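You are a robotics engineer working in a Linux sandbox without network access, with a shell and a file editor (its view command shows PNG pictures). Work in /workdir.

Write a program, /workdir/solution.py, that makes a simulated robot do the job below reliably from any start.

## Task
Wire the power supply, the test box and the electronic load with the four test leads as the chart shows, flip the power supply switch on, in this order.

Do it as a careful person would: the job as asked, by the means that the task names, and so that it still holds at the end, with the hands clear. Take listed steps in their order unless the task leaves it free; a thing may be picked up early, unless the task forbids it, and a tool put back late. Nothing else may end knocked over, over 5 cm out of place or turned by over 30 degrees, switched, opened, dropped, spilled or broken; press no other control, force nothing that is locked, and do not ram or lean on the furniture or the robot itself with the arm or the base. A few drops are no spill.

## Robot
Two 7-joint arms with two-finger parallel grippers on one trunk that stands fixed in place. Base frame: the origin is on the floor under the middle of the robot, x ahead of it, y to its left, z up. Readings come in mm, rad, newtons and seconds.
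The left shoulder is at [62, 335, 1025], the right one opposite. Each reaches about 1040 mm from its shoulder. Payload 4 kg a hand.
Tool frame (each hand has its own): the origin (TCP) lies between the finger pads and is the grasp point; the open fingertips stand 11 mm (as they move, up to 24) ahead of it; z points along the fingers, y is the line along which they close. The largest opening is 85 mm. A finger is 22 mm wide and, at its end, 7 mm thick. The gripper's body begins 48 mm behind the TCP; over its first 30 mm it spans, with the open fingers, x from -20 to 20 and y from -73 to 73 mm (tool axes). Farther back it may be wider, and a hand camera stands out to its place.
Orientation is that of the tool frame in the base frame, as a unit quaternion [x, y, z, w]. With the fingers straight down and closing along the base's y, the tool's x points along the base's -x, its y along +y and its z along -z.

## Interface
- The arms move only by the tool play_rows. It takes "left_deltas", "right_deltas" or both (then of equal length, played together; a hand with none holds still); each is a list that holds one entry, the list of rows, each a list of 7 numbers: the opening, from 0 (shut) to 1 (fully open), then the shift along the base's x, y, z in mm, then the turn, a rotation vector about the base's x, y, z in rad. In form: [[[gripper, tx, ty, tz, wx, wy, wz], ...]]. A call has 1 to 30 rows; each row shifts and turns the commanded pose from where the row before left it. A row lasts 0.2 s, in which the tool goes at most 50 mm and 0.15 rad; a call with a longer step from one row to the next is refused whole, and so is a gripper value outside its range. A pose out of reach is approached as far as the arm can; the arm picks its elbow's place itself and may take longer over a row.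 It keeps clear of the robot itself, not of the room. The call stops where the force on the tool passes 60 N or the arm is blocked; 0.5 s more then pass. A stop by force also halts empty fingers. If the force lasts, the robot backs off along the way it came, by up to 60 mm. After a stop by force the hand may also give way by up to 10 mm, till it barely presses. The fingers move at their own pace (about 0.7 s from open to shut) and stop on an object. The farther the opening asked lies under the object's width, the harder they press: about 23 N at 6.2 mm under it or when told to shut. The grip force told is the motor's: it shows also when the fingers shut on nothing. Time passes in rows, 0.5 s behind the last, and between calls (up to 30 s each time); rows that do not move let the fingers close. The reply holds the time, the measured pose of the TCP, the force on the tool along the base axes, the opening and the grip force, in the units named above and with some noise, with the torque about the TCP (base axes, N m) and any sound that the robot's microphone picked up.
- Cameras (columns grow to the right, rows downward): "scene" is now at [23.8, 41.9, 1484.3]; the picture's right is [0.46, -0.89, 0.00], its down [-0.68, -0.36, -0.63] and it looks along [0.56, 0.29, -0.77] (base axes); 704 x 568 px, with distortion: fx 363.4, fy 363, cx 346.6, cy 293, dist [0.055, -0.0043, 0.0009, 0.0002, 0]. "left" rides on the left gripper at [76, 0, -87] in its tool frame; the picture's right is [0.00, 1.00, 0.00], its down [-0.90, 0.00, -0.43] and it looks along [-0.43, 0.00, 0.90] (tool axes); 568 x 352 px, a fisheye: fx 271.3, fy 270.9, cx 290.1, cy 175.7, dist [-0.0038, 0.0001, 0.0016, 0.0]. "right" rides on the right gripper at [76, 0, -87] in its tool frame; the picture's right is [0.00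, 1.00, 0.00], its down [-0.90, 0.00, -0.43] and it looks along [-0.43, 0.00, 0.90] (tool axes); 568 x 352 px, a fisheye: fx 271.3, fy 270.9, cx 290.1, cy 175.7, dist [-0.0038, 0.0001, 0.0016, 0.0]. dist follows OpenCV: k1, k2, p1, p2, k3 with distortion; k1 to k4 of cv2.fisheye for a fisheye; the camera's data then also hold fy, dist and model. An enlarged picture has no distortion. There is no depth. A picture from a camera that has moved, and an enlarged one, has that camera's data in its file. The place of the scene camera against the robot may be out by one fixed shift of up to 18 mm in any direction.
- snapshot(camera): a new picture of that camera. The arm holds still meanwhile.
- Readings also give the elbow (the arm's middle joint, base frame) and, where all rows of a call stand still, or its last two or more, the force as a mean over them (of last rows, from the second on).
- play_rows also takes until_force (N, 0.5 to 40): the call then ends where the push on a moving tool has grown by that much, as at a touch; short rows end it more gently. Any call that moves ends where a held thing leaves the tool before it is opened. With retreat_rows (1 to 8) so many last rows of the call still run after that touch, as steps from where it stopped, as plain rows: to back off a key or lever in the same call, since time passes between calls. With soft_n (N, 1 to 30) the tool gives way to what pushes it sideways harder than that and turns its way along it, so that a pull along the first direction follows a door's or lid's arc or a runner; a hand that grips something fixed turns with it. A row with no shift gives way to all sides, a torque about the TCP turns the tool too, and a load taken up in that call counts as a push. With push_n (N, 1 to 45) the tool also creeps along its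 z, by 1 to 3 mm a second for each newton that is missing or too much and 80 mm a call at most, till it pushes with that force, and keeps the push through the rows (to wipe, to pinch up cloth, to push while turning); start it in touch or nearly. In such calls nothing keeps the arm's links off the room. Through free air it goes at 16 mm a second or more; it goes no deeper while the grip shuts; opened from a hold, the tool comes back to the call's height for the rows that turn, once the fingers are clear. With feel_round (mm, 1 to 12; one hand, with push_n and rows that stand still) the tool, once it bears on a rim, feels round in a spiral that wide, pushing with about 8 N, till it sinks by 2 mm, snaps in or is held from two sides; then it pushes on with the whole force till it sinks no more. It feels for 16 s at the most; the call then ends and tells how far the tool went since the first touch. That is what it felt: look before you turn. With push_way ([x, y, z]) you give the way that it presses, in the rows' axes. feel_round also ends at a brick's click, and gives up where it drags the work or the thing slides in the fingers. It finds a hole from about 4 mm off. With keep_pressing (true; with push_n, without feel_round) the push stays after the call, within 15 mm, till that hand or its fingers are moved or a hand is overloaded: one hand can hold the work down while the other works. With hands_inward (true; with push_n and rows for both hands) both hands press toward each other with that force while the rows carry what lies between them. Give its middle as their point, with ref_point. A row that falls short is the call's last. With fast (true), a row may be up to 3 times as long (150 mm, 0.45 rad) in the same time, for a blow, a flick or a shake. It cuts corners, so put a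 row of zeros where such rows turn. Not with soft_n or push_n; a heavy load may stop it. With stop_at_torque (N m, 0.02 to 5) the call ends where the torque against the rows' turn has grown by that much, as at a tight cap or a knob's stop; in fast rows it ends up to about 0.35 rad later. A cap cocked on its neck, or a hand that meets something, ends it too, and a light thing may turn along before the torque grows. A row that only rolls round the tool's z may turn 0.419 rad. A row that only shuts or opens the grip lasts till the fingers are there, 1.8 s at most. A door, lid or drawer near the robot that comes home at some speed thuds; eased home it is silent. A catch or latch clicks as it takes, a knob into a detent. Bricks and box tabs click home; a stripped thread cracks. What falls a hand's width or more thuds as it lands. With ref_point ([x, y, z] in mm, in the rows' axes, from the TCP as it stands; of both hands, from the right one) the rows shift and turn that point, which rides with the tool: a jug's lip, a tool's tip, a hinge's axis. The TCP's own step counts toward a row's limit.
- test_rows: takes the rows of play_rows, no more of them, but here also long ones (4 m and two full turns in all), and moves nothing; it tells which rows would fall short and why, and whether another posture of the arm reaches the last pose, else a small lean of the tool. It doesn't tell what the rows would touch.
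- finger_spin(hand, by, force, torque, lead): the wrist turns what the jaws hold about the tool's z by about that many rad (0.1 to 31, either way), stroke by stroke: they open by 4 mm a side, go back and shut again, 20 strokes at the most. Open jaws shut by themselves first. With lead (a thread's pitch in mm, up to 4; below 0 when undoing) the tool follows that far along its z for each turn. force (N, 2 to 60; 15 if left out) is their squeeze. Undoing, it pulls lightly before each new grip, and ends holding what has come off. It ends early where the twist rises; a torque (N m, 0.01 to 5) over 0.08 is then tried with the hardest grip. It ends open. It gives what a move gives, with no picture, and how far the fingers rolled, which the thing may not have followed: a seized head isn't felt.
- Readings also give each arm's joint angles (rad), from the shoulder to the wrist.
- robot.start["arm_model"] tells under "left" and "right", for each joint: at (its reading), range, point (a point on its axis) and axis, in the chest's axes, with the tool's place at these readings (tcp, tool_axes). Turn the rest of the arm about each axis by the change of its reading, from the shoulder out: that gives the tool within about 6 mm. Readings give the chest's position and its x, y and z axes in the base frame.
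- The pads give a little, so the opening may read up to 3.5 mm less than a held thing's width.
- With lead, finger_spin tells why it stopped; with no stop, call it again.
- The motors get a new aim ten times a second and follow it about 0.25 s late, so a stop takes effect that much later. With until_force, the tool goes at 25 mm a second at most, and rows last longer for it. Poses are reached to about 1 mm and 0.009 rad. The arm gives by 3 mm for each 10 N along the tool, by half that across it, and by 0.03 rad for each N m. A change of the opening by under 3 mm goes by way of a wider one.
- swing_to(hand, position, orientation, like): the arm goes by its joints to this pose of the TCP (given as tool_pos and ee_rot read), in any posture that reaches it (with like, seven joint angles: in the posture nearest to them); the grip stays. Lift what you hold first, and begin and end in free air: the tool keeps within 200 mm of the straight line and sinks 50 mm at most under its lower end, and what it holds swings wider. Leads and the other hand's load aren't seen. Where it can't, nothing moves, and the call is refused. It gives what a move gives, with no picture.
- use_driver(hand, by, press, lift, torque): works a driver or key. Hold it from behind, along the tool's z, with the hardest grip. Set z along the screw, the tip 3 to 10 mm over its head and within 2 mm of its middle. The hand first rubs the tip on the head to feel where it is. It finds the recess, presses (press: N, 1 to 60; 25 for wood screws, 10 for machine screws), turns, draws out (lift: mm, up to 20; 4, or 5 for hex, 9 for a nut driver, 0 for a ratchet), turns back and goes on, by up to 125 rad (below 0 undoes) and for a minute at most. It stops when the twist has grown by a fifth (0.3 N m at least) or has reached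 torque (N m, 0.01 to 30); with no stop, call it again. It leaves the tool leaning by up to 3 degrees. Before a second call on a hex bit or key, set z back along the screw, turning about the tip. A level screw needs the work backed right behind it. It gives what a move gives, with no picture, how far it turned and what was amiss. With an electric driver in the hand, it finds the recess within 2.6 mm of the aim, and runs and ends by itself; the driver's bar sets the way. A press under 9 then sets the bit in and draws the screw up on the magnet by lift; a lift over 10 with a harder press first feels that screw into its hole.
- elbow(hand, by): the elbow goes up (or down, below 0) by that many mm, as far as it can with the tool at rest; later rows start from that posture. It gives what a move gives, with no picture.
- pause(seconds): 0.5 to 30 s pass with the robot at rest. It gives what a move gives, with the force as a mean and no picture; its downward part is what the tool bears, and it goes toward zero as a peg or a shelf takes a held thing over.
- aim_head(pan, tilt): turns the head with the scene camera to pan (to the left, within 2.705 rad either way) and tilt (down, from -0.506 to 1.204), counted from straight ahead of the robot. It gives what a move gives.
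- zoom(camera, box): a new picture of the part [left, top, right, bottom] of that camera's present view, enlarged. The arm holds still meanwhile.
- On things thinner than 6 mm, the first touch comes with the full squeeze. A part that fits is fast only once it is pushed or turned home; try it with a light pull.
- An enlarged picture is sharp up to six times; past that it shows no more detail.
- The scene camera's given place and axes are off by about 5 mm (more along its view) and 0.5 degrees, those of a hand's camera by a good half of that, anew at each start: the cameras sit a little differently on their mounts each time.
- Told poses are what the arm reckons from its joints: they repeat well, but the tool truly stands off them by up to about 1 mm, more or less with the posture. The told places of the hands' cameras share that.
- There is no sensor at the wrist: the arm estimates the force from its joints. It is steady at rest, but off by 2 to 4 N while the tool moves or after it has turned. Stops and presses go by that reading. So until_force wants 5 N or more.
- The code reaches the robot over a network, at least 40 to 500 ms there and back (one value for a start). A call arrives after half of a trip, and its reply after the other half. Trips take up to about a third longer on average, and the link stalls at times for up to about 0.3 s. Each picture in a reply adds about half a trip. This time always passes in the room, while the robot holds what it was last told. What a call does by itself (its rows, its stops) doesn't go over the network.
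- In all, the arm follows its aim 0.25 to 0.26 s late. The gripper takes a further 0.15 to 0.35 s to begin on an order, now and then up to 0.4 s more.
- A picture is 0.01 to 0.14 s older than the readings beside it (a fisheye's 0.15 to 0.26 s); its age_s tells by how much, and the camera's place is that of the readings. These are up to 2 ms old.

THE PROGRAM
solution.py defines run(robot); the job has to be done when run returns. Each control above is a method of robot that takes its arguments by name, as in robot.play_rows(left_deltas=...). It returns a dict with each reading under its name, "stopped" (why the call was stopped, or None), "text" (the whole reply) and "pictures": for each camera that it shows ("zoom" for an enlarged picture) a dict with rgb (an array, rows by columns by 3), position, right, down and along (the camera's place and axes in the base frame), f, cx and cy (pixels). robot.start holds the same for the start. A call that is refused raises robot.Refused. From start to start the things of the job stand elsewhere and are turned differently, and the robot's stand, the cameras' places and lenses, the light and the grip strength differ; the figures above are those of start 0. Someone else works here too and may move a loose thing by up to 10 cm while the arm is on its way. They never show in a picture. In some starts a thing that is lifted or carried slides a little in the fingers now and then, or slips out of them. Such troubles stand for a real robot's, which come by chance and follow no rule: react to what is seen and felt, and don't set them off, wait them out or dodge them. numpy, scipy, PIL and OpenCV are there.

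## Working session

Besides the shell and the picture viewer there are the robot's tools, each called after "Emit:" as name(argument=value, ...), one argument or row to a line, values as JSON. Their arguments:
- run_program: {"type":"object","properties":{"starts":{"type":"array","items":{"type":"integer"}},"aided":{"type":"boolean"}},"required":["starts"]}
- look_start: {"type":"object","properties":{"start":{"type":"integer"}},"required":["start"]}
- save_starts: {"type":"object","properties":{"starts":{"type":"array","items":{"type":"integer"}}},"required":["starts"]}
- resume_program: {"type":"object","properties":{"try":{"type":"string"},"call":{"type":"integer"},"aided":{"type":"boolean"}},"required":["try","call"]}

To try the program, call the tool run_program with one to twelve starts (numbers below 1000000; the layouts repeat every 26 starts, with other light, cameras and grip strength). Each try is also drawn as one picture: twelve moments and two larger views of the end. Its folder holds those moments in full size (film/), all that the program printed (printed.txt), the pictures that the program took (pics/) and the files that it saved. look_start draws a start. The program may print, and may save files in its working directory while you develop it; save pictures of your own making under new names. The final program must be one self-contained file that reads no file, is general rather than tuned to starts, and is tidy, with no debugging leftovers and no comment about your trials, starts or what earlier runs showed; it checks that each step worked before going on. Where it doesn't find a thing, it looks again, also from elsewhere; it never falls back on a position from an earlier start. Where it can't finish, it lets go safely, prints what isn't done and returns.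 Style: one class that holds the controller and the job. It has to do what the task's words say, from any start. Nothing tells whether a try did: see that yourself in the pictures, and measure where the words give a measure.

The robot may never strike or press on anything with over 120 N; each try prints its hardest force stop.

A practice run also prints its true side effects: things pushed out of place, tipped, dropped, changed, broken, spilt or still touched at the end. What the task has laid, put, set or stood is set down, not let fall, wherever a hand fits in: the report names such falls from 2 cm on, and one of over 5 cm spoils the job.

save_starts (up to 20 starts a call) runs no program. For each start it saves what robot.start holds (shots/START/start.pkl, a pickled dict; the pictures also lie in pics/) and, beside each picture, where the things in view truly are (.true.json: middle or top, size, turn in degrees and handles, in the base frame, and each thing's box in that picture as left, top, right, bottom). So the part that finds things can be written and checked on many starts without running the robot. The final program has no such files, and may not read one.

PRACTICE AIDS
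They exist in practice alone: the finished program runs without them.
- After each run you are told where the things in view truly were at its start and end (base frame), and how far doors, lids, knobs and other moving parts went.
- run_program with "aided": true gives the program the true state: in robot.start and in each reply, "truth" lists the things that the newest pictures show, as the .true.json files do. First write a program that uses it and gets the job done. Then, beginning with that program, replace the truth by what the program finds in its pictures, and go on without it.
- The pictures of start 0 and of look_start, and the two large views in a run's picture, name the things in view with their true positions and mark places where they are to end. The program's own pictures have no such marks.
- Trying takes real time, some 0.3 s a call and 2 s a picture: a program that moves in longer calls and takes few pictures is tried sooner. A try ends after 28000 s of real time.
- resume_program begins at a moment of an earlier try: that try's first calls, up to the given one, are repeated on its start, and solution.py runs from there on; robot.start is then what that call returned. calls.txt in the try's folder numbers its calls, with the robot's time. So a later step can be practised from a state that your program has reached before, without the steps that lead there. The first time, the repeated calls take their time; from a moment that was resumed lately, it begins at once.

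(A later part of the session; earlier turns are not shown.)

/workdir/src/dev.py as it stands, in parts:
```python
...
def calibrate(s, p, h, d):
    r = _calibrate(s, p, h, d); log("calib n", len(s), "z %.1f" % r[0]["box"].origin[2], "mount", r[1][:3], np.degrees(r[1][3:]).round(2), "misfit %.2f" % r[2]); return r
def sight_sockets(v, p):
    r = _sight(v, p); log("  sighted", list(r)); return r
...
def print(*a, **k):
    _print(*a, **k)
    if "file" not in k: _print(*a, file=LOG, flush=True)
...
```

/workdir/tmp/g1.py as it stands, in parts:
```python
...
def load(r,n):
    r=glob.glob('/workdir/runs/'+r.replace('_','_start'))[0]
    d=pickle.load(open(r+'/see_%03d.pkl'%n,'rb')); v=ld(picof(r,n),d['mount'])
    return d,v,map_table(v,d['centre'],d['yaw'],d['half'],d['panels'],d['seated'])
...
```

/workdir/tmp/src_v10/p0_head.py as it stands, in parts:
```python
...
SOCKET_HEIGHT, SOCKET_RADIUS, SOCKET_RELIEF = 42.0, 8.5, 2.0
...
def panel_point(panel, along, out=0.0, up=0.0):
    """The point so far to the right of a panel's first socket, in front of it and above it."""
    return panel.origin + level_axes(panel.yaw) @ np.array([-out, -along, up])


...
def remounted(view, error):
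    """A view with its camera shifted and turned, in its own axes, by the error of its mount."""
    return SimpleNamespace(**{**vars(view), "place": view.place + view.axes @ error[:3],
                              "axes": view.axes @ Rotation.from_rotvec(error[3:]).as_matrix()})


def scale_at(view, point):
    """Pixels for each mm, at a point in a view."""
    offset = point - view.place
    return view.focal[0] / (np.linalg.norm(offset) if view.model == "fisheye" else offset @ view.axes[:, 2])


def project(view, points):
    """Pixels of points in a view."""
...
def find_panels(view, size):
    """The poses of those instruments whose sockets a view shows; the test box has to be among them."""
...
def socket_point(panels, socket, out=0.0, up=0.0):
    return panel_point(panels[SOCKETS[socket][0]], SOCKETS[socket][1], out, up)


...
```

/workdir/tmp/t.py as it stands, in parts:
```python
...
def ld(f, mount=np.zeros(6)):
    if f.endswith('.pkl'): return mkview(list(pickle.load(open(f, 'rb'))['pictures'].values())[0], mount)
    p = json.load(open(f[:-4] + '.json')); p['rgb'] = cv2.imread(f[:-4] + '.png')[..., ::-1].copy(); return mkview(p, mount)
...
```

View /workdir/runs/037_start211564/film.png

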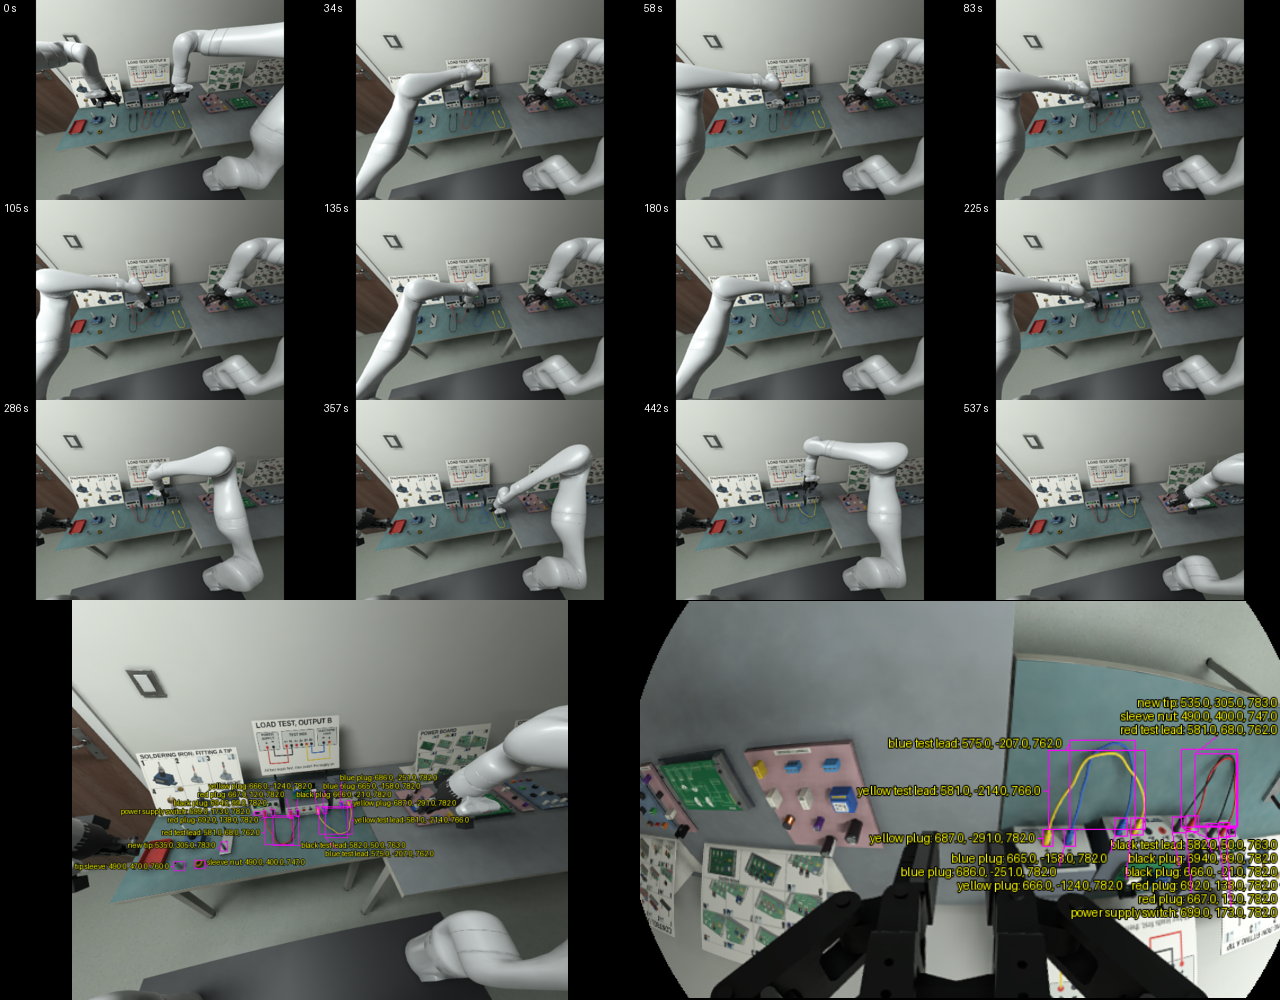

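```bash
cd /workdir && ls runs/037_start219278/pics | head -40; head -30 runs/037_start219278/calls.txt; grep -n "cannot be measured" -B32 -A8 solution.py | sed -n 1,120p
```

```text
000_left.json
000_left.png
000_right.json
000_right.png
000_scene.json
000_scene.png
003_scene.json
003_scene.png
004_zoom.json
004_zoom.png
005_zoom.json
005_zoom.png
006_zoom.json
006_zoom.png
015_zoom.json
015_zoom.png
018_zoom.json
018_zoom.png
022_zoom.json
022_zoom.png
026_zoom.json
026_zoom.png
029_zoom.json
029_zoom.png
039_zoom.json
039_zoom.png
042_zoom.json
042_zoom.png
046_zoom.json
046_zoom.png
050_zoom.json
050_zoom.png
056_zoom.json
056_zoom.png
060_zoom.json
060_zoom.png
063_zoom.json
063_zoom.png
067_zoom.json
067_zoom.png
1 2.4 s play_rows
2 4.6 s play_rows
3 5.1 s snapshot
4 5.8 s zoom
5 6.6 s zoom
6 7.4 s zoom
7 9.2 s play_rows
8 10.8 s play_rows
9 23.8 s swing_to
10 27.9 s play_rows
11 29.3 s pause
12 29.8 s zoom
13 32.0 s play_rows
14 33.5 s pause
15 33.9 s zoom
16 36.6 s play_rows
17 38.1 s pause
18 38.6 s zoom
19 41.4 s play_rows
20 42.8 s pause
21 43.2 s zoom
22 46.0 s play_rows
23 47.4 s pause
24 47.8 s zoom
25 50.8 s play_rows
26 52.3 s play_rows
27 55.6 s play_rows
28 57.0 s play_rows
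29 59.2 s play_rows
30 60.6 s pause
869-        self.step(-16 * UP, pace=10)
870-        if self.step(-28 * UP, pace=2, until_force=6):
871-            raise Failed(f"the lid of the {instrument} is not where it was seen")
872-        height = self.pose()[0][2] - FINGER_DROP - lid
873-        self.step(30 * UP)
874-        return height
875-
876-    def survey(self, instrument):
877-        """Calibrates the hand's camera on the sockets of an instrument and the test box, and measures these."""
878-        if not self.surveys:
879-            self.find_box()
880-        near = [socket_point(self.panels, s) for s, socket in enumerate(SOCKETS) if socket[0] == instrument]
881-        middle = (np.mean(near, 0) + panel_point(self.panels["box"], 85)) / 2
882-        sightings = []
883-        for number, (yaw, tilt) in enumerate(np.radians([(0, 8), (35, 22), (0, 33), (-35, 22), (-15, 15), (15, 28)])):
884-            self.face(middle, 245, self.heading + yaw, tilt)
885-            view = self.look(middle, 135, raw=True)
886-            pixels = sight_sockets(remounted(view, self.mounts[self.hand]), self.panels)
887-            sightings += [(view, socket, pixel) for socket, pixel in pixels.items()]
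888-            counts = [sum(SOCKETS[s][0] == name for _, s, _ in sightings) for name in (instrument, "box")]
889-            if number >= 3 and min(counts) >= 4:
890-                break
891-        if min(counts) >= 2:
892-            self.panels = calibrate(sightings, self.panels, middle[2], 30)[0]
893-            panels, mount, misfit = calibrate(sightings, self.panels, self.feel_height(instrument), 0.1)
894-            if misfit < 0.8:
895-                self.panels = self.surveys[self.hand] = panels
896-                self.mounts[self.hand] = mount
897-                self.surveyed.add((self.hand, instrument))
898-                return
899-        self.find_again(instrument)
900-        self.find_again("box")
901:        raise Failed(f"the sockets of the {instrument} and the test box cannot be measured")
902-
903-    def take_over(self, instrument):
904-        """Makes the hand that is nearest to an instrument the working one."""
905-        hand = min(SIDE, key=lambda h: np.linalg.norm(self.shoulder(h) - self.panels[instrument].origin))
906-        if hand != self.hand:
907-            self.park()
908-            self.hand = hand
909-        self.panels = self.surveys.get(hand, self.panels)
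```

```bash
cd /workdir && sed -n 25,75p runs/037_start219278/calls.txt | tr '\n' ';'; echo; cat tmp/show.py; sed -n 265,328p solution.py; sed -n 835,875p solution.py
```

```text
25 50.8 s play_rows;26 52.3 s play_rows;27 55.6 s play_rows;28 57.0 s play_rows;29 59.2 s play_rows;30 60.6 s pause;31 61.1 s zoom;32 63.1 s play_rows;33 64.5 s pause;34 65.0 s zoom;35 68.0 s play_rows;36 69.4 s pause;37 69.9 s zoom;38 72.0 s play_rows;39 73.4 s pause;40 73.9 s zoom;41 76.3 s play_rows;42 78.3 s play_rows;43 79.8 s play_rows;44 81.3 s pause;45 81.7 s zoom;46 83.9 s play_rows;47 85.4 s pause;48 85.8 s zoom;49 88.6 s play_rows;50 90.2 s pause;51 90.6 s zoom;52 93.2 s play_rows;53 94.7 s pause;54 95.1 s zoom;55 97.8 s play_rows;56 99.2 s pause;57 99.8 s zoom;58 102.7 s play_rows;59 104.2 s play_rows;60 107.5 s play_rows;61 108.8 s play_rows;62 110.8 s play_rows;63 112.3 s pause;64 112.8 s zoom;65 115.0 s play_rows;66 116.4 s pause;67 116.8 s zoom;68 119.3 s play_rows;69 120.7 s pause;70 121.2 s zoom;71 123.3 s play_rows;72 124.7 s pause;73 125.1 s zoom;74 128.0 s play_rows;75 129.5 s pause;
exec(open('/workdir/tmp/t.py').read())
# usage: show.py cols size run:n,n,n run:n ...
cols,size=int(sys.argv[1]),int(sys.argv[2]); ims=[]
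for a in sys.argv[3:]:
    r,ns=a.split(':'); r=glob.glob('/workdir/runs/'+r.replace('_','_start'))[0]
    for n in ns.split(','):
        im=cv2.imread(picof(r,int(n)))[...,::-1]; k=size/im.shape[1]; im=cv2.resize(im,None,fx=k,fy=k,interpolation=cv2.INTER_AREA).copy()
        cv2.putText(im,a.split(':')[0]+' #'+n,(4,16),0,0.5,(255,255,0),1); ims.append(im)
save('/workdir/tmp/a.png',grid(ims,cols))
    return project(view, middle)


def socket_point(panels, socket, out=0.0, up=0.0):
    return panel_point(panels[SOCKETS[socket][0]], SOCKETS[socket][1], out, up)


def sight_sockets(view, panels):
    """Socket -> its exact pixel, for those sockets that a view shows near their expected places."""
    middle = on_plane(view, np.array(view.rgb.shape[1::-1]) / 2, panels["box"].origin, UP)
    size = 2 * SOCKET_RADIUS * scale_at(view, middle)
    dots, pixels = find_dots(view, size)[0], {}
    for socket, (instrument, _, red, _) in enumerate(SOCKETS):
        expected = socket_point(panels, socket)
        for dot in dots:
            if dot.red == red and np.linalg.norm(dot.pixel - project(view, expected)) < 0.9 * size:
                near = on_plane(view, dot.pixel, expected, view.axes[:, 2])
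                pixel = socket_pixel(view, near, panels[instrument].yaw, 0.6)
                if pixel is not None:
                    pixels[socket] = pixel
    return pixels


def find_front(view, instrument, panel):
    """The pose, near a panel's last known one, at which the outline of its light front fits a view, and how well."""
    (first, last, _), height = HOUSINGS[instrument], FRONTS[instrument]
    light = np.log(cv2.GaussianBlur(view.rgb, (0, 0), 1.0)[..., 0] + 25)
    corners = np.array([[first, 0], [last, 0], [last, height], [first, height]]) - [0, SOCKET_HEIGHT]
    outline = np.linspace(corners, np.roll(corners, -1, 0), 14)[1:-1]

    def lightness(poses, inset):
        along, up = (outline + inset * np.array([[0, 1], [-1, 0], [0, -1], [1, 0]])).reshape(-1, 2).T
        x, y, yaw = poses.T[..., None]
        points = np.broadcast_arrays(x + along * np.sin(yaw), y - along * np.cos(yaw), panel.origin[2] + up)
        return pick(light, project(view, np.stack(points, -1)))

    best = np.r_[panel.origin[:2], panel.yaw]
    for size, count, inset in ((7, 15, 5), (2.5, 4, 3), (1, 3, 1.8), (0.4, 3, 1.2)):
        poses = best + np.array(list(itertools.product(range(-count, count + 1), repeat=3))) * size * [1, 1, 0.005]
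        scores = np.nan_to_num(np.tanh((lightness(poses, inset) - lightness(poses, -inset)) / 0.25)).mean(1)
        best = poses[scores.argmax()]
    origin = np.r_[best[:2], panel.origin[2]] - SOCKET_RELIEF * level_axes(best[2])[:, 0]
    return SimpleNamespace(origin=origin, yaw=best[2]), scores.max()


def calibrate(sightings, panels, height, height_doubt):
    """The panels' poses and the mount's error that fit (view, socket, pixel) sightings best, and the misfit."""
    names = list(panels)

    def poses(x):
        return {name: SimpleNamespace(origin=panels[name].origin * [1, 1, 0] + [*(x[7:9] + p[:2]), x[6]],
                                      yaw=panels[name].yaw + p[2]) for name, p in zip(names, x[9:].reshape(-1, 3))}

    def misfits(x):
        points = [socket_point(poses(x), socket) for _, socket, _ in sightings]
        return np.ravel([(project(remounted(view, x[:6]), point) - pixel) / scale_at(view, point)
                         for (view, _, pixel), point in zip(sightings, points)])

    guess = np.r_[np.zeros(6), height, np.zeros(2 + 3 * len(names))]
    doubt = np.r_[[4] * 3, [0.008] * 3, height_doubt, [30] * 2, [5, 5, 0.015] * len(names)]
    x = least_squares(lambda x: np.r_[misfits(x) / 0.3, (x - guess) / doubt], guess, loss="soft_l1", x_scale=doubt).x
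    return poses(x), x[:6], np.sqrt(np.mean(misfits(x) ** 2))


                self.wiring = read_chart(view, diameter * scale_at(view, middle)) or {}
                if self.wiring:
                    return

    def find_box(self):
        """Corrects the head's rough measure of the instruments with the hand's camera."""
        middle = panel_point(self.panels["box"], 85)
        for distance, tilt in ((290, TILT), (250, 1.5 * TILT), (330, 1.5 * TILT)):
            self.face(middle, distance, self.heading, tilt)
            view = self.look(middle, 150)
            found = find_panels(view, 2 * SOCKET_RADIUS * scale_at(view, middle))
            if found:
                offset = found["box"].origin - self.panels["box"].origin
                self.panels = {name: SimpleNamespace(origin=panel.origin + offset, yaw=panel.yaw)
                               for name, panel in self.panels.items()}
                return
        raise Failed("the hand's camera does not find the test box")

    def find_again(self, instrument):
        """Looks for the front of an instrument whose sockets are not where they were."""
        for distance, half in ((340, 230), (290, 160)):
            panel = self.panels[instrument]
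            middle = panel_point(panel, np.mean(HOUSINGS[instrument][:2]))
            self.face(middle, distance, self.heading, TILT, slope=-0.26)
            found, quality = find_front(self.look(middle, half), instrument, panel)
            if quality > 0.5 and np.linalg.norm(found.origin - panel.origin) + 100 * abs(found.yaw - panel.yaw) > 4:
                self.panels[instrument] = found

    def feel_height(self, instrument):
        """The height of the sockets, from a light touch on an instrument's lid."""
        panel, lid = self.panels[instrument], HOUSINGS[instrument][2] - SOCKET_HEIGHT
        self.openings[self.hand] = NARROW_OPENING
        self.rise(lid + FINGER_DROP + 30)
        self.move(panel_point(panel, 20, out=-25, up=lid + FINGER_DROP + 30), tool_axes(panel.yaw, TILT))
        self.step(-16 * UP, pace=10)
        if self.step(-28 * UP, pace=2, until_force=6):
            raise Failed(f"the lid of the {instrument} is not where it was seen")
        height = self.pose()[0][2] - FINGER_DROP - lid
        self.step(30 * UP)
        return height
```

```bash
cd /workdir && cat tmp/t.py | head -40; python - <<'E'
import cv2, numpy as np, json
r='runs/037_start219278/pics/'
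ims=[]
for n in ['015','018','022','026','029','039','042','046','050']:
    im=cv2.imread(r+n+'_zoom.png'); k=420/im.shape[1]
    im=cv2.resize(im,(420,300),interpolation=cv2.INTER_AREA); cv2.putText(im,n,(4,16),0,0.6,(0,255,255),2); ims.append(im)
cv2.imwrite('tmp/a.png',np.vstack([np.hstack(ims[i:i+3]) for i in (0,3,6)]))
E
```

```text
import sys, glob, json, pickle, time, os
import numpy as np, cv2
from types import SimpleNamespace
np.set_printoptions(precision=2, suppress=True, linewidth=170)
src = ''.join(open(f).read() for f in sorted(glob.glob('/workdir/src/p*.py')))
exec(compile(src, 'core', 'exec'))
def mkview(p, mount=np.zeros(6)):
    u, _, vt = np.linalg.svd(np.array([p['right'], p['down'], p['along']], float).T); R = u @ vt
    return SimpleNamespace(rgb=np.asarray(p['rgb'], np.float32), place=np.array(p['position'], float) + R @ mount[:3], axes=R @ Rotation.from_rotvec(mount[3:]).as_matrix(),
        focal=np.array([p['f'], p.get('fy', p['f'])]), centre=np.array([p['cx'], p['cy']]), model=p.get('model'), dist=np.array(p.get('dist', []), float))
def ld(f, mount=np.zeros(6)):
    if f.endswith('.pkl'): return mkview(list(pickle.load(open(f, 'rb'))['pictures'].values())[0], mount)
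    p = json.load(open(f[:-4] + '.json')); p['rgb'] = cv2.imread(f[:-4] + '.png')[..., ::-1].copy(); return mkview(p, mount)
def save(f, rgb): cv2.imwrite(f, np.ascontiguousarray(np.nan_to_num(rgb)[..., ::-1]).clip(0, 255).astype(np.uint8))
def grid(ims, cols):
    h = max(i.shape[0] for i in ims); w = max(i.shape[1] for i in ims)
    ims = [cv2.copyMakeBorder(np.nan_to_num(i).astype(np.float32), 0, h - i.shape[0], 0, w - i.shape[1], 0) for i in ims]
    while len(ims) % cols: ims.append(np.zeros_like(ims[0]))
    return np.vstack([np.hstack(ims[i:i + cols]) for i in range(0, len(ims), cols)])
def picof(run, n):
    calls=[int(l.split()[0]) for l in open(run+'/calls.txt') if l.split()[-1] in ('zoom','snapshot')]
    files=sorted(f for f in glob.glob(run+'/pics/*.png') if not os.path.basename(f).startswith('000_'))
    return files[len(files)-len(calls)+calls.index(n)]
def ground_map(view, centre, yaw, half, step):
    ahead, left = np.meshgrid(*(np.arange(-h, h + step / 2, step) for h in half), indexing="ij")
    points = centre + np.stack([ahead, left, 0 * ahead], -1) @ level_axes(yaw).T
    return points, project(view, points)
```

View /workdir/tmp/a.png

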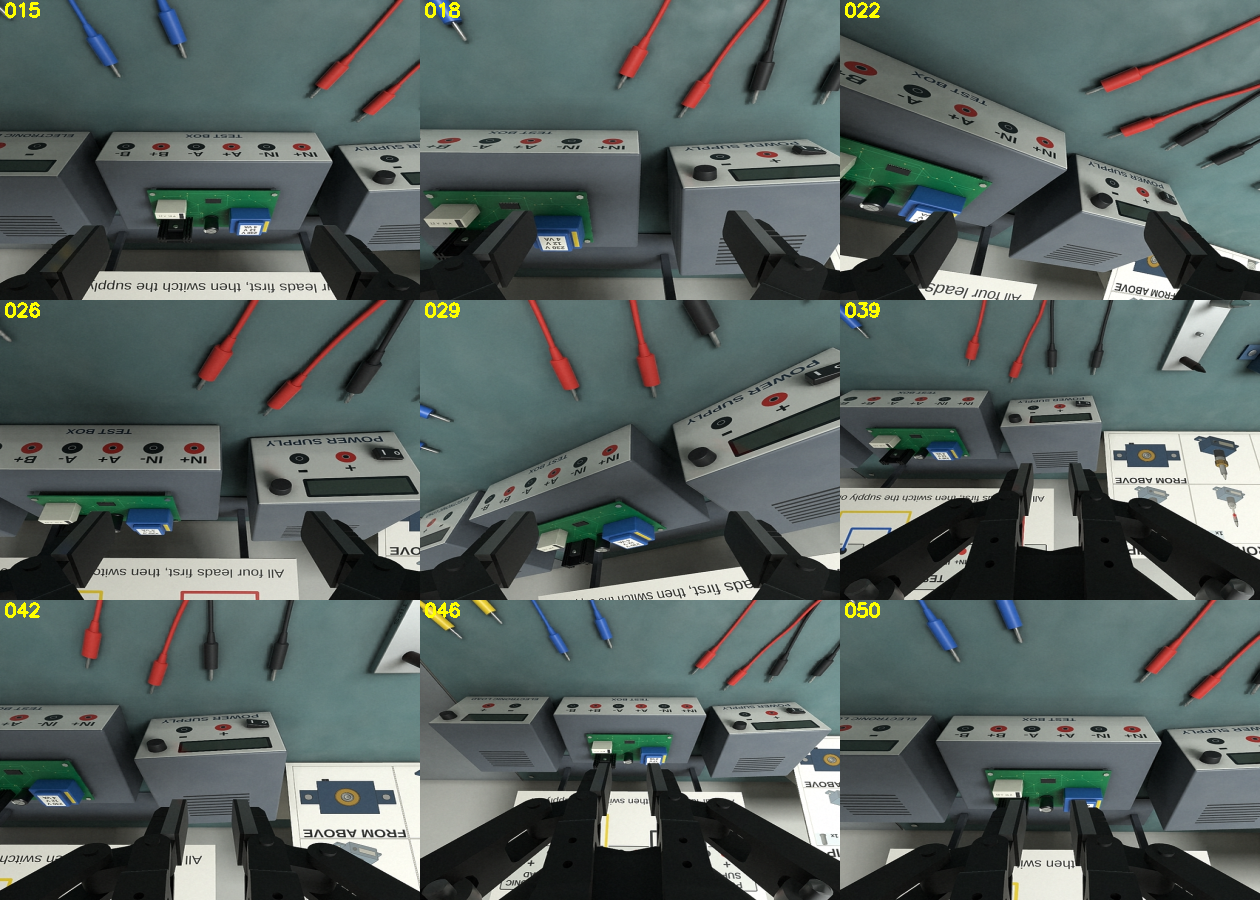

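```bash
cd /workdir && grep -n "def find_bench\|def find_instruments\|def overview\|def read" solution.py; sed -n 800,838p solution.py; sed -n 186,221p solution.py; sed -n 247,266p solution.py
```

```text
222:def read_chart(view, size):
801:    def find_bench(self):
817:    def find_instruments(self, scene):

    def find_bench(self):
        """Finds the instruments and reads the chart with the head's camera."""
        pan, tilt = self.now["head pan, tilt"]
        for turn, nod in ((0, 0), (0, -0.25), (0.4, 0), (-0.4, 0), (0.9, -0.1), (-0.9, -0.1)):
            if turn or nod:
                self.now = self.robot.aim_head(pan=pan + turn, tilt=tilt + nod)
            scene = make_view(self.robot.snapshot(camera="scene")["pictures"]["scene"])
            if not self.panels:
                self.find_instruments(scene)
            if self.panels and not self.wiring:
                self.find_wiring(scene)
            if self.wiring:
                self.heading = self.panels["box"].yaw
                return
        raise Failed("the chart cannot be read" if self.panels else "the instruments are not to be seen")

    def find_instruments(self, scene):
        half = 0.42 * scene.focal[0]
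        for offset in ((0, 0), (-1, 0), (1, 0), (0, -1), (0, 1)):
            view = self.zoom("scene", scene.centre + half * np.array(offset), half)
            panels = find_panels(view, 2 * SOCKET_RADIUS * view.focal[0] / 950)
            if panels:
                middle = panel_point(panels["box"], 85)
                view = self.zoom("scene", project(scene, middle), 260 * scale_at(scene, middle))
                panels = {**panels, **find_panels(view, 2 * SOCKET_RADIUS * scale_at(view, middle))}
            if len(panels) == len(HOUSINGS):
                self.panels = panels
                return

    def find_wiring(self, scene):
        middle = panel_point(self.panels["box"], 85, out=-200, up=210)
        for half in (240, 320):
            view = self.zoom("scene", project(scene, middle), half * scale_at(scene, middle))
            for diameter in (17, 13, 22):
                self.wiring = read_chart(view, diameter * scale_at(view, middle)) or {}
                if self.wiring:
                    return

    return rows


def find_panels(view, size):
    """The poses of those instruments whose sockets a view shows; the test box has to be among them."""
    dots, _ = find_dots(view, size)
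    rows = [r for r in find_rows(view, dots) if sum(d.hollow for d in r[::2]) >= 2]
    if len(rows) != 1:
        return {}
    pixels = np.array([d.pixel for d in rows[0]])
    places = [s[1] for s in SOCKETS if s[0] == "box"]
    ends = on_plane(view, pixels[[0, -1]], view.place - UP, UP) - view.place
    ends *= places[-1] / np.linalg.norm(ends[1] - ends[0])

    def pose(x):
        return SimpleNamespace(origin=x[:3], yaw=x[3])

    fit = least_squares(lambda x: (project(view, [panel_point(pose(x), a) for a in places]) - pixels).ravel(),
                        [*(view.place + ends[0]), np.arctan2(*(ends[1] - ends[0])[1::-1]) + np.pi / 2])
    if np.abs(fit.fun).max() > 0.15 * size:
        return {}
    panels = {"box": pose(fit.x)}
    spots = on_plane(view, [d.pixel for d in dots], fit.x[:3], UP)
    for i, j in itertools.permutations(range(len(dots)), 2):
        step = spots[j] - spots[i]
        yaw = np.arctan2(step[1], step[0]) + np.pi / 2
        deep, left, _ = (spots[i] - fit.x[:3]) @ level_axes(fit.x[3])
        if abs(np.linalg.norm(step) - 40) > 4 or abs(wrap(yaw - fit.x[3])) > 0.5 or abs(deep) > 100:
            continue
        if 70 < left < 300 and dots[i].red and dots[i].hollow and not dots[j].red:
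            panels["supply"] = pose(np.r_[spots[i], yaw])
        if 200 < -left < 430 and dots[j].red and dots[j].hollow and not dots[i].red:
            panels["load"] = pose(np.r_[spots[i], yaw])
    return panels


def socket_pixel(view, middle, yaw, share):
    """The exact pixel of a socket near middle, from its disc's rim; None unless that share of the rim is seen."""
    a = np.linspace(0, 2 * np.pi, 60, endpoint=False)
    spokes, radii = np.c_[np.cos(a), np.sin(a)], np.arange(5.0, 11.6, 0.1)
    across = np.array([-level_axes(yaw)[:, 1], UP])
    for _ in range(3):
        pale = pick(view.rgb, project(view, middle + (spokes[:, None] * radii[:, None]) @ across))[..., 1:].min(-1)
        dark, light = pale[:, :12].mean(1), np.max(pale[:, 30:], 1)
        rise = pale > ((dark + light) / 2)[:, None]
        good = (light > 1.6 * dark) & (light > 0.6 * np.nanmax([0, *light])) & ~rise[:, 0]
        if good.mean() < 0.6 * share:
            return None
        rim = spokes[good] * radii[rise[good].argmax(1)][:, None]
        fit = least_squares(lambda x: np.r_[np.linalg.norm(rim - x[:2], axis=1) - x[2], x[2] - SOCKET_RADIUS],
                            [0, 0, SOCKET_RADIUS], loss="cauchy", f_scale=0.2)
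        middle = middle + fit.x[:2] @ across
    if (np.abs(fit.fun) < 0.4).sum() < share * len(a) or abs(fit.x[2] - SOCKET_RADIUS) > 1:
        return None
    return project(view, middle)
```

```bash
cd /workdir && ls runs/037_start219278/pics | head -30 | tr '\n' ' '; cat > tmp/resid.py <<'E'
exec(open('/workdir/tmp/t.py').read())
r='/workdir/runs/037_start219278/pics/'
v=ld(r+'004_zoom.png'); p=find_panels(v,2*SOCKET_RADIUS*v.focal[0]/950)
mid=panel_point(p['box'],85); v=ld(r+'005_zoom.png'); p={**p,**find_panels(v,2*SOCKET_RADIUS*scale_at(v,mid))}
print({k:(q.origin,round(q.yaw,3)) for k,q in p.items()})
mid=panel_point(p['box'],85); v=ld(r+'015_zoom.png'); f=find_panels(v,2*SOCKET_RADIUS*scale_at(v,mid))
print({k:(q.origin,round(q.yaw,3)) for k,q in f.items()})
off=f['box'].origin-p['box'].origin
p={n:SimpleNamespace(origin=q.origin+off,yaw=q.yaw) for n,q in p.items()}
S=[]
for n in ['018','022','026','029']:
    v=ld(r+n+'_zoom.png'); S+=[(v,s,px,n) for s,px in sight_sockets(v,p).items()]
T=[s[:3] for s in S]
p1,m,mis=calibrate(T,p,p['box'].origin[2],30); print('free',mis,m,{k:(q.origin,round(q.yaw,3)) for k,q in p1.items()})
p2,m,mis=calibrate(T,p1,782,0.1); print('782',mis,m,{k:(q.origin,round(q.yaw,3)) for k,q in p2.items()})
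for v,s,px,n in S:
    pt=socket_point(p2,s); print(n,s,(project(remounted(v,m),pt)-px)/scale_at(v,pt))
E
python tmp/resid.py
```

```text
000_left.json 000_left.png 000_right.json 000_right.png 000_scene.json 000_scene.png 003_scene.json 003_scene.png 004_zoom.json 004_zoom.png 005_zoom.json 005_zoom.png 006_zoom.json 006_zoom.png 015_zoom.json 015_zoom.png 018_zoom.json 018_zoom.png 022_zoom.json 022_zoom.png 026_zoom.json 026_zoom.png 029_zoom.json 029_zoom.png 039_zoom.json 039_zoom.png 042_zoom.json 042_zoom.png 046_zoom.json 046_zoom.png {'box': (array([685.03,  60.04, 793.97]), np.float64(0.005)), 'load': (array([ 686.31, -196.21,  793.97]), np.float64(0.004)), 'supply': (array([699.97, 192.59, 793.97]), np.float64(0.096))}
{'box': (array([680.69,  62.73, 773.6 ]), np.float64(0.0))}
free 0.8512587982137153 [ 3.71  2.75 -8.14 -0.   -0.01 -0.  ] {'box': (array([677.53,  63.69, 782.05]), np.float64(0.006)), 'load': (array([ 678.89, -192.65,  782.05]), np.float64(0.004)), 'supply': (array([692.54, 196.09, 782.05]), np.float64(0.095))}
782 0.8517324842038293 [ 3.71  2.71 -8.1  -0.   -0.01 -0.  ] {'box': (array([677.53,  63.69, 782.  ]), np.float64(0.006)), 'load': (array([ 678.89, -192.65,  782.  ]), np.float64(0.004)), 'supply': (array([692.54, 196.09, 782.  ]), np.float64(0.095))}
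018 0 [ 1.09 -0.27]
018 1 [ 0.95 -0.27]
018 2 [ 0.97 -0.29]
018 3 [ 1.07 -0.21]
018 4 [ 1.22 -0.11]
018 5 [ 1.46 -0.02]
022 0 [-0.06  0.05]
022 1 [-0.08  0.03]
022 2 [-0.03  0.17]
022 3 [-0.04  0.29]
022 4 [0.01 0.41]
022 5 [0.11 0.58]
026 0 [-1.67  0.01]
026 1 [-1.8  -0.05]
026 2 [-1.94 -0.28]
026 3 [-2.01 -0.27]
026 4 [-2.06 -0.27]
026 5 [-2.06 -0.3 ]
026 6 [-2.03 -0.32]
029 0 [0.18 0.  ]
029 1 [0.02 0.18]
029 2 [-0.08  0.23]
029 3 [0.   0.32]
029 4 [0.15 0.4 ]
029 5 [0.32 0.43]
```

```bash
cd /workdir && cat >> tmp/resid.py <<'E'
print('--- second survey')
import os
names=sorted(f[:3] for f in os.listdir(r) if f.endswith('zoom.png'))
print(names[:22])
S2=[]
for n in ['056','060','063','067']:
    v=ld(r+n+'_zoom.png'); S2+=[(v,s,px,n) for s,px in sight_sockets(v,p2).items()]
p3,m,mis=calibrate([s[:3] for s in S2],p2,782,0.1); print('782',mis,m,{k:(q.origin,round(q.yaw,3)) for k,q in p3.items()})
for SS in (S,S2):
  for n in sorted({s[3] for s in SS}):
    e=[(project(remounted(v,m),socket_point(p3,s))-px)/scale_at(v,socket_point(p3,s)) for v,s,px,k in SS if k==n]
    j=json.load(open(r+n+'_zoom.json'))
    print(n,len(e),np.mean(e,0),j['position'],np.round(j['along'],3),np.round(j['right'],3),j.get('age_s'))
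E
python tmp/resid.py | sed -n '/second/,$p'; grep -n "def look" -A22 solution.py | head -60; grep -n "def face" -A16 solution.py
```

```text
--- second survey
['004', '005', '006', '015', '018', '022', '026', '029', '039', '042', '046', '050', '056', '060', '063', '067', '071', '080', '083', '087', '091', '094']
782 0.67565136417366 [ 1.48  2.8  -7.45 -0.01 -0.    0.  ] {'box': (array([678.45,  63.04, 782.03]), np.float64(-0.001)), 'load': (array([ 678.25, -192.42,  782.03]), np.float64(0.004)), 'supply': (array([693.95, 195.76, 782.03]), np.float64(0.092))}
018 6 [1.65 0.05] [588.9, 76.2, 996.6] [ 0.55  0.   -0.83] [-0.01  1.   -0.  ] 0.219
022 6 [ 0.15 -0.06] [563.3, -11.3, 965.4] [ 0.6   0.42 -0.68] [-0.57  0.82  0.  ] 0.202
026 7 [-1.52 -0.16] [503.0, 75.7, 933.0] [ 0.85  0.   -0.53] [-0.01  1.   -0.  ] 0.215
029 6 [1.27 0.6 ] [564.1, 164.3, 965.2] [ 0.61 -0.42 -0.67] [ 0.57  0.82 -0.  ] 0.198
056 8 [-0.02  0.04] [505.9, -20.9, 1015.4] [ 0.71  0.   -0.7 ] [-0.01  1.   -0.  ] 0.206
060 7 [1.42 0.06] [587.1, 76.3, 996.4] [ 0.55  0.   -0.83] [-0.01  1.   -0.  ] 0.21
063 6 [ 0.02 -0.03] [564.9, -11.0, 966.3] [ 0.6   0.42 -0.68] [-0.58  0.82 -0.  ] 0.196
067 7 [-1.23 -0.09] [501.8, 75.9, 932.5] [ 0.85  0.   -0.52] [-0.  1. -0.] 0.206
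784:    def look(self, point, half, raw=False):
785-        """The hand camera's enlarged view of so many mm around a point, once the arm has come to rest."""
786-        self.now = self.robot.pause(seconds=0.5)
787-        camera = remounted(placed(self.cameras[self.hand], *self.pose()), self.mounts[self.hand])
788-        view = self.zoom(self.hand, project(camera, point), half * scale_at(camera, point))
789-        return view if raw else remounted(view, self.mounts[self.hand])
790-
791-    def face(self, point, distance, yaw, tilt, slope=-0.16):
792-        """Takes the hand's camera to that distance from a point, with the point clear of the fingers."""
793-        axes, camera = tool_axes(yaw, tilt), self.cameras[self.hand]
794-        self.free_wrist()
795-        self.rise(70)
796-        sight = camera.axes @ unit(np.array([0, slope, 1]))
797-        self.move(point - axes @ (camera.place + distance * sight), axes, roughly=True)
798-
799-    # Finding the instruments and reading the chart
800-
801-    def find_bench(self):
802-        """Finds the instruments and reads the chart with the head's camera."""
803-        pan, tilt = self.now["head pan, tilt"]
804-        for turn, nod in ((0, 0), (0, -0.25), (0.4, 0), (-0.4, 0), (0.9, -0.1), (-0.9, -0.1)):
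805-            if turn or nod:
806-                self.now = self.robot.aim_head(pan=pan + turn, tilt=tilt + nod)
791:    def face(self, point, distance, yaw, tilt, slope=-0.16):
792-        """Takes the hand's camera to that distance from a point, with the point clear of the fingers."""
793-        axes, camera = tool_axes(yaw, tilt), self.cameras[self.hand]
794-        self.free_wrist()
795-        self.rise(70)
796-        sight = camera.axes @ unit(np.array([0, slope, 1]))
797-        self.move(point - axes @ (camera.place + distance * sight), axes, roughly=True)
798-
799-    # Finding the instruments and reading the chart
800-
801-    def find_bench(self):
802-        """Finds the instruments and reads the chart with the head's camera."""
803-        pan, tilt = self.now["head pan, tilt"]
804-        for turn, nod in ((0, 0), (0, -0.25), (0.4, 0), (-0.4, 0), (0.9, -0.1), (-0.9, -0.1)):
805-            if turn or nod:
806-                self.now = self.robot.aim_head(pan=pan + turn, tilt=tilt + nod)
807-            scene = make_view(self.robot.snapshot(camera="scene")["pictures"]["scene"])
```

```bash
cd /workdir && grep -n "misfit" src/*.py | head; grep -h -i "misfit\|survey" runs/036_start224/printed.txt | head; grep -l -i "cannot be measured" runs/*/printed.txt; cat build.sh; ls runs | cut -c1-3 | uniq -c | tr '\n' ' '
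```

```text
src/dev.py:41:    r = _calibrate(s, p, h, d); log("calib n", len(s), "z %.1f" % r[0]["box"].origin[2], "mount", r[1][:3], np.degrees(r[1][3:]).round(2), "misfit %.2f" % r[2]); return r
src/p0_head.py:311:    """The panels' poses and the mount's error that fit (view, socket, pixel) sightings best, and the misfit."""
src/p0_head.py:318:    def misfits(x):
src/p0_head.py:325:    x = least_squares(lambda x: np.r_[misfits(x) / 0.3, (x - guess) / doubt], guess, loss="soft_l1", x_scale=doubt).x
src/p0_head.py:326:    return poses(x), x[:6], np.sqrt(np.mean(misfits(x) ** 2))
src/p2_job.py:313:            panels, mount, misfit = calibrate(sightings, self.panels, self.feel_height(instrument), 0.1)
src/p2_job.py:314:            if misfit < 0.8:
runs/026_start81879/printed.txt
runs/037_start219278/printed.txt
#!/bin/sh
cd /workdir
if [ "$1" = dev ]; then cat src/p*.py src/dev.py > solution.py; else cat src/p*.py > solution.py; fi
python3 -m py_compile solution.py && wc -l solution.py
      1 002       1 004       1 005       1 006       1 007       1 008       1 009       1 010       3 011      12 012       3 013       6 014      12 015       1 016       1 017       1 018      12 019      12 020       1 021      12 022       1 023      12 024       3 025      12 026       3 027      12 028      12 029       1 030       1 031      12 032       1 033       1 034       8 035       8 036      12 037 
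```

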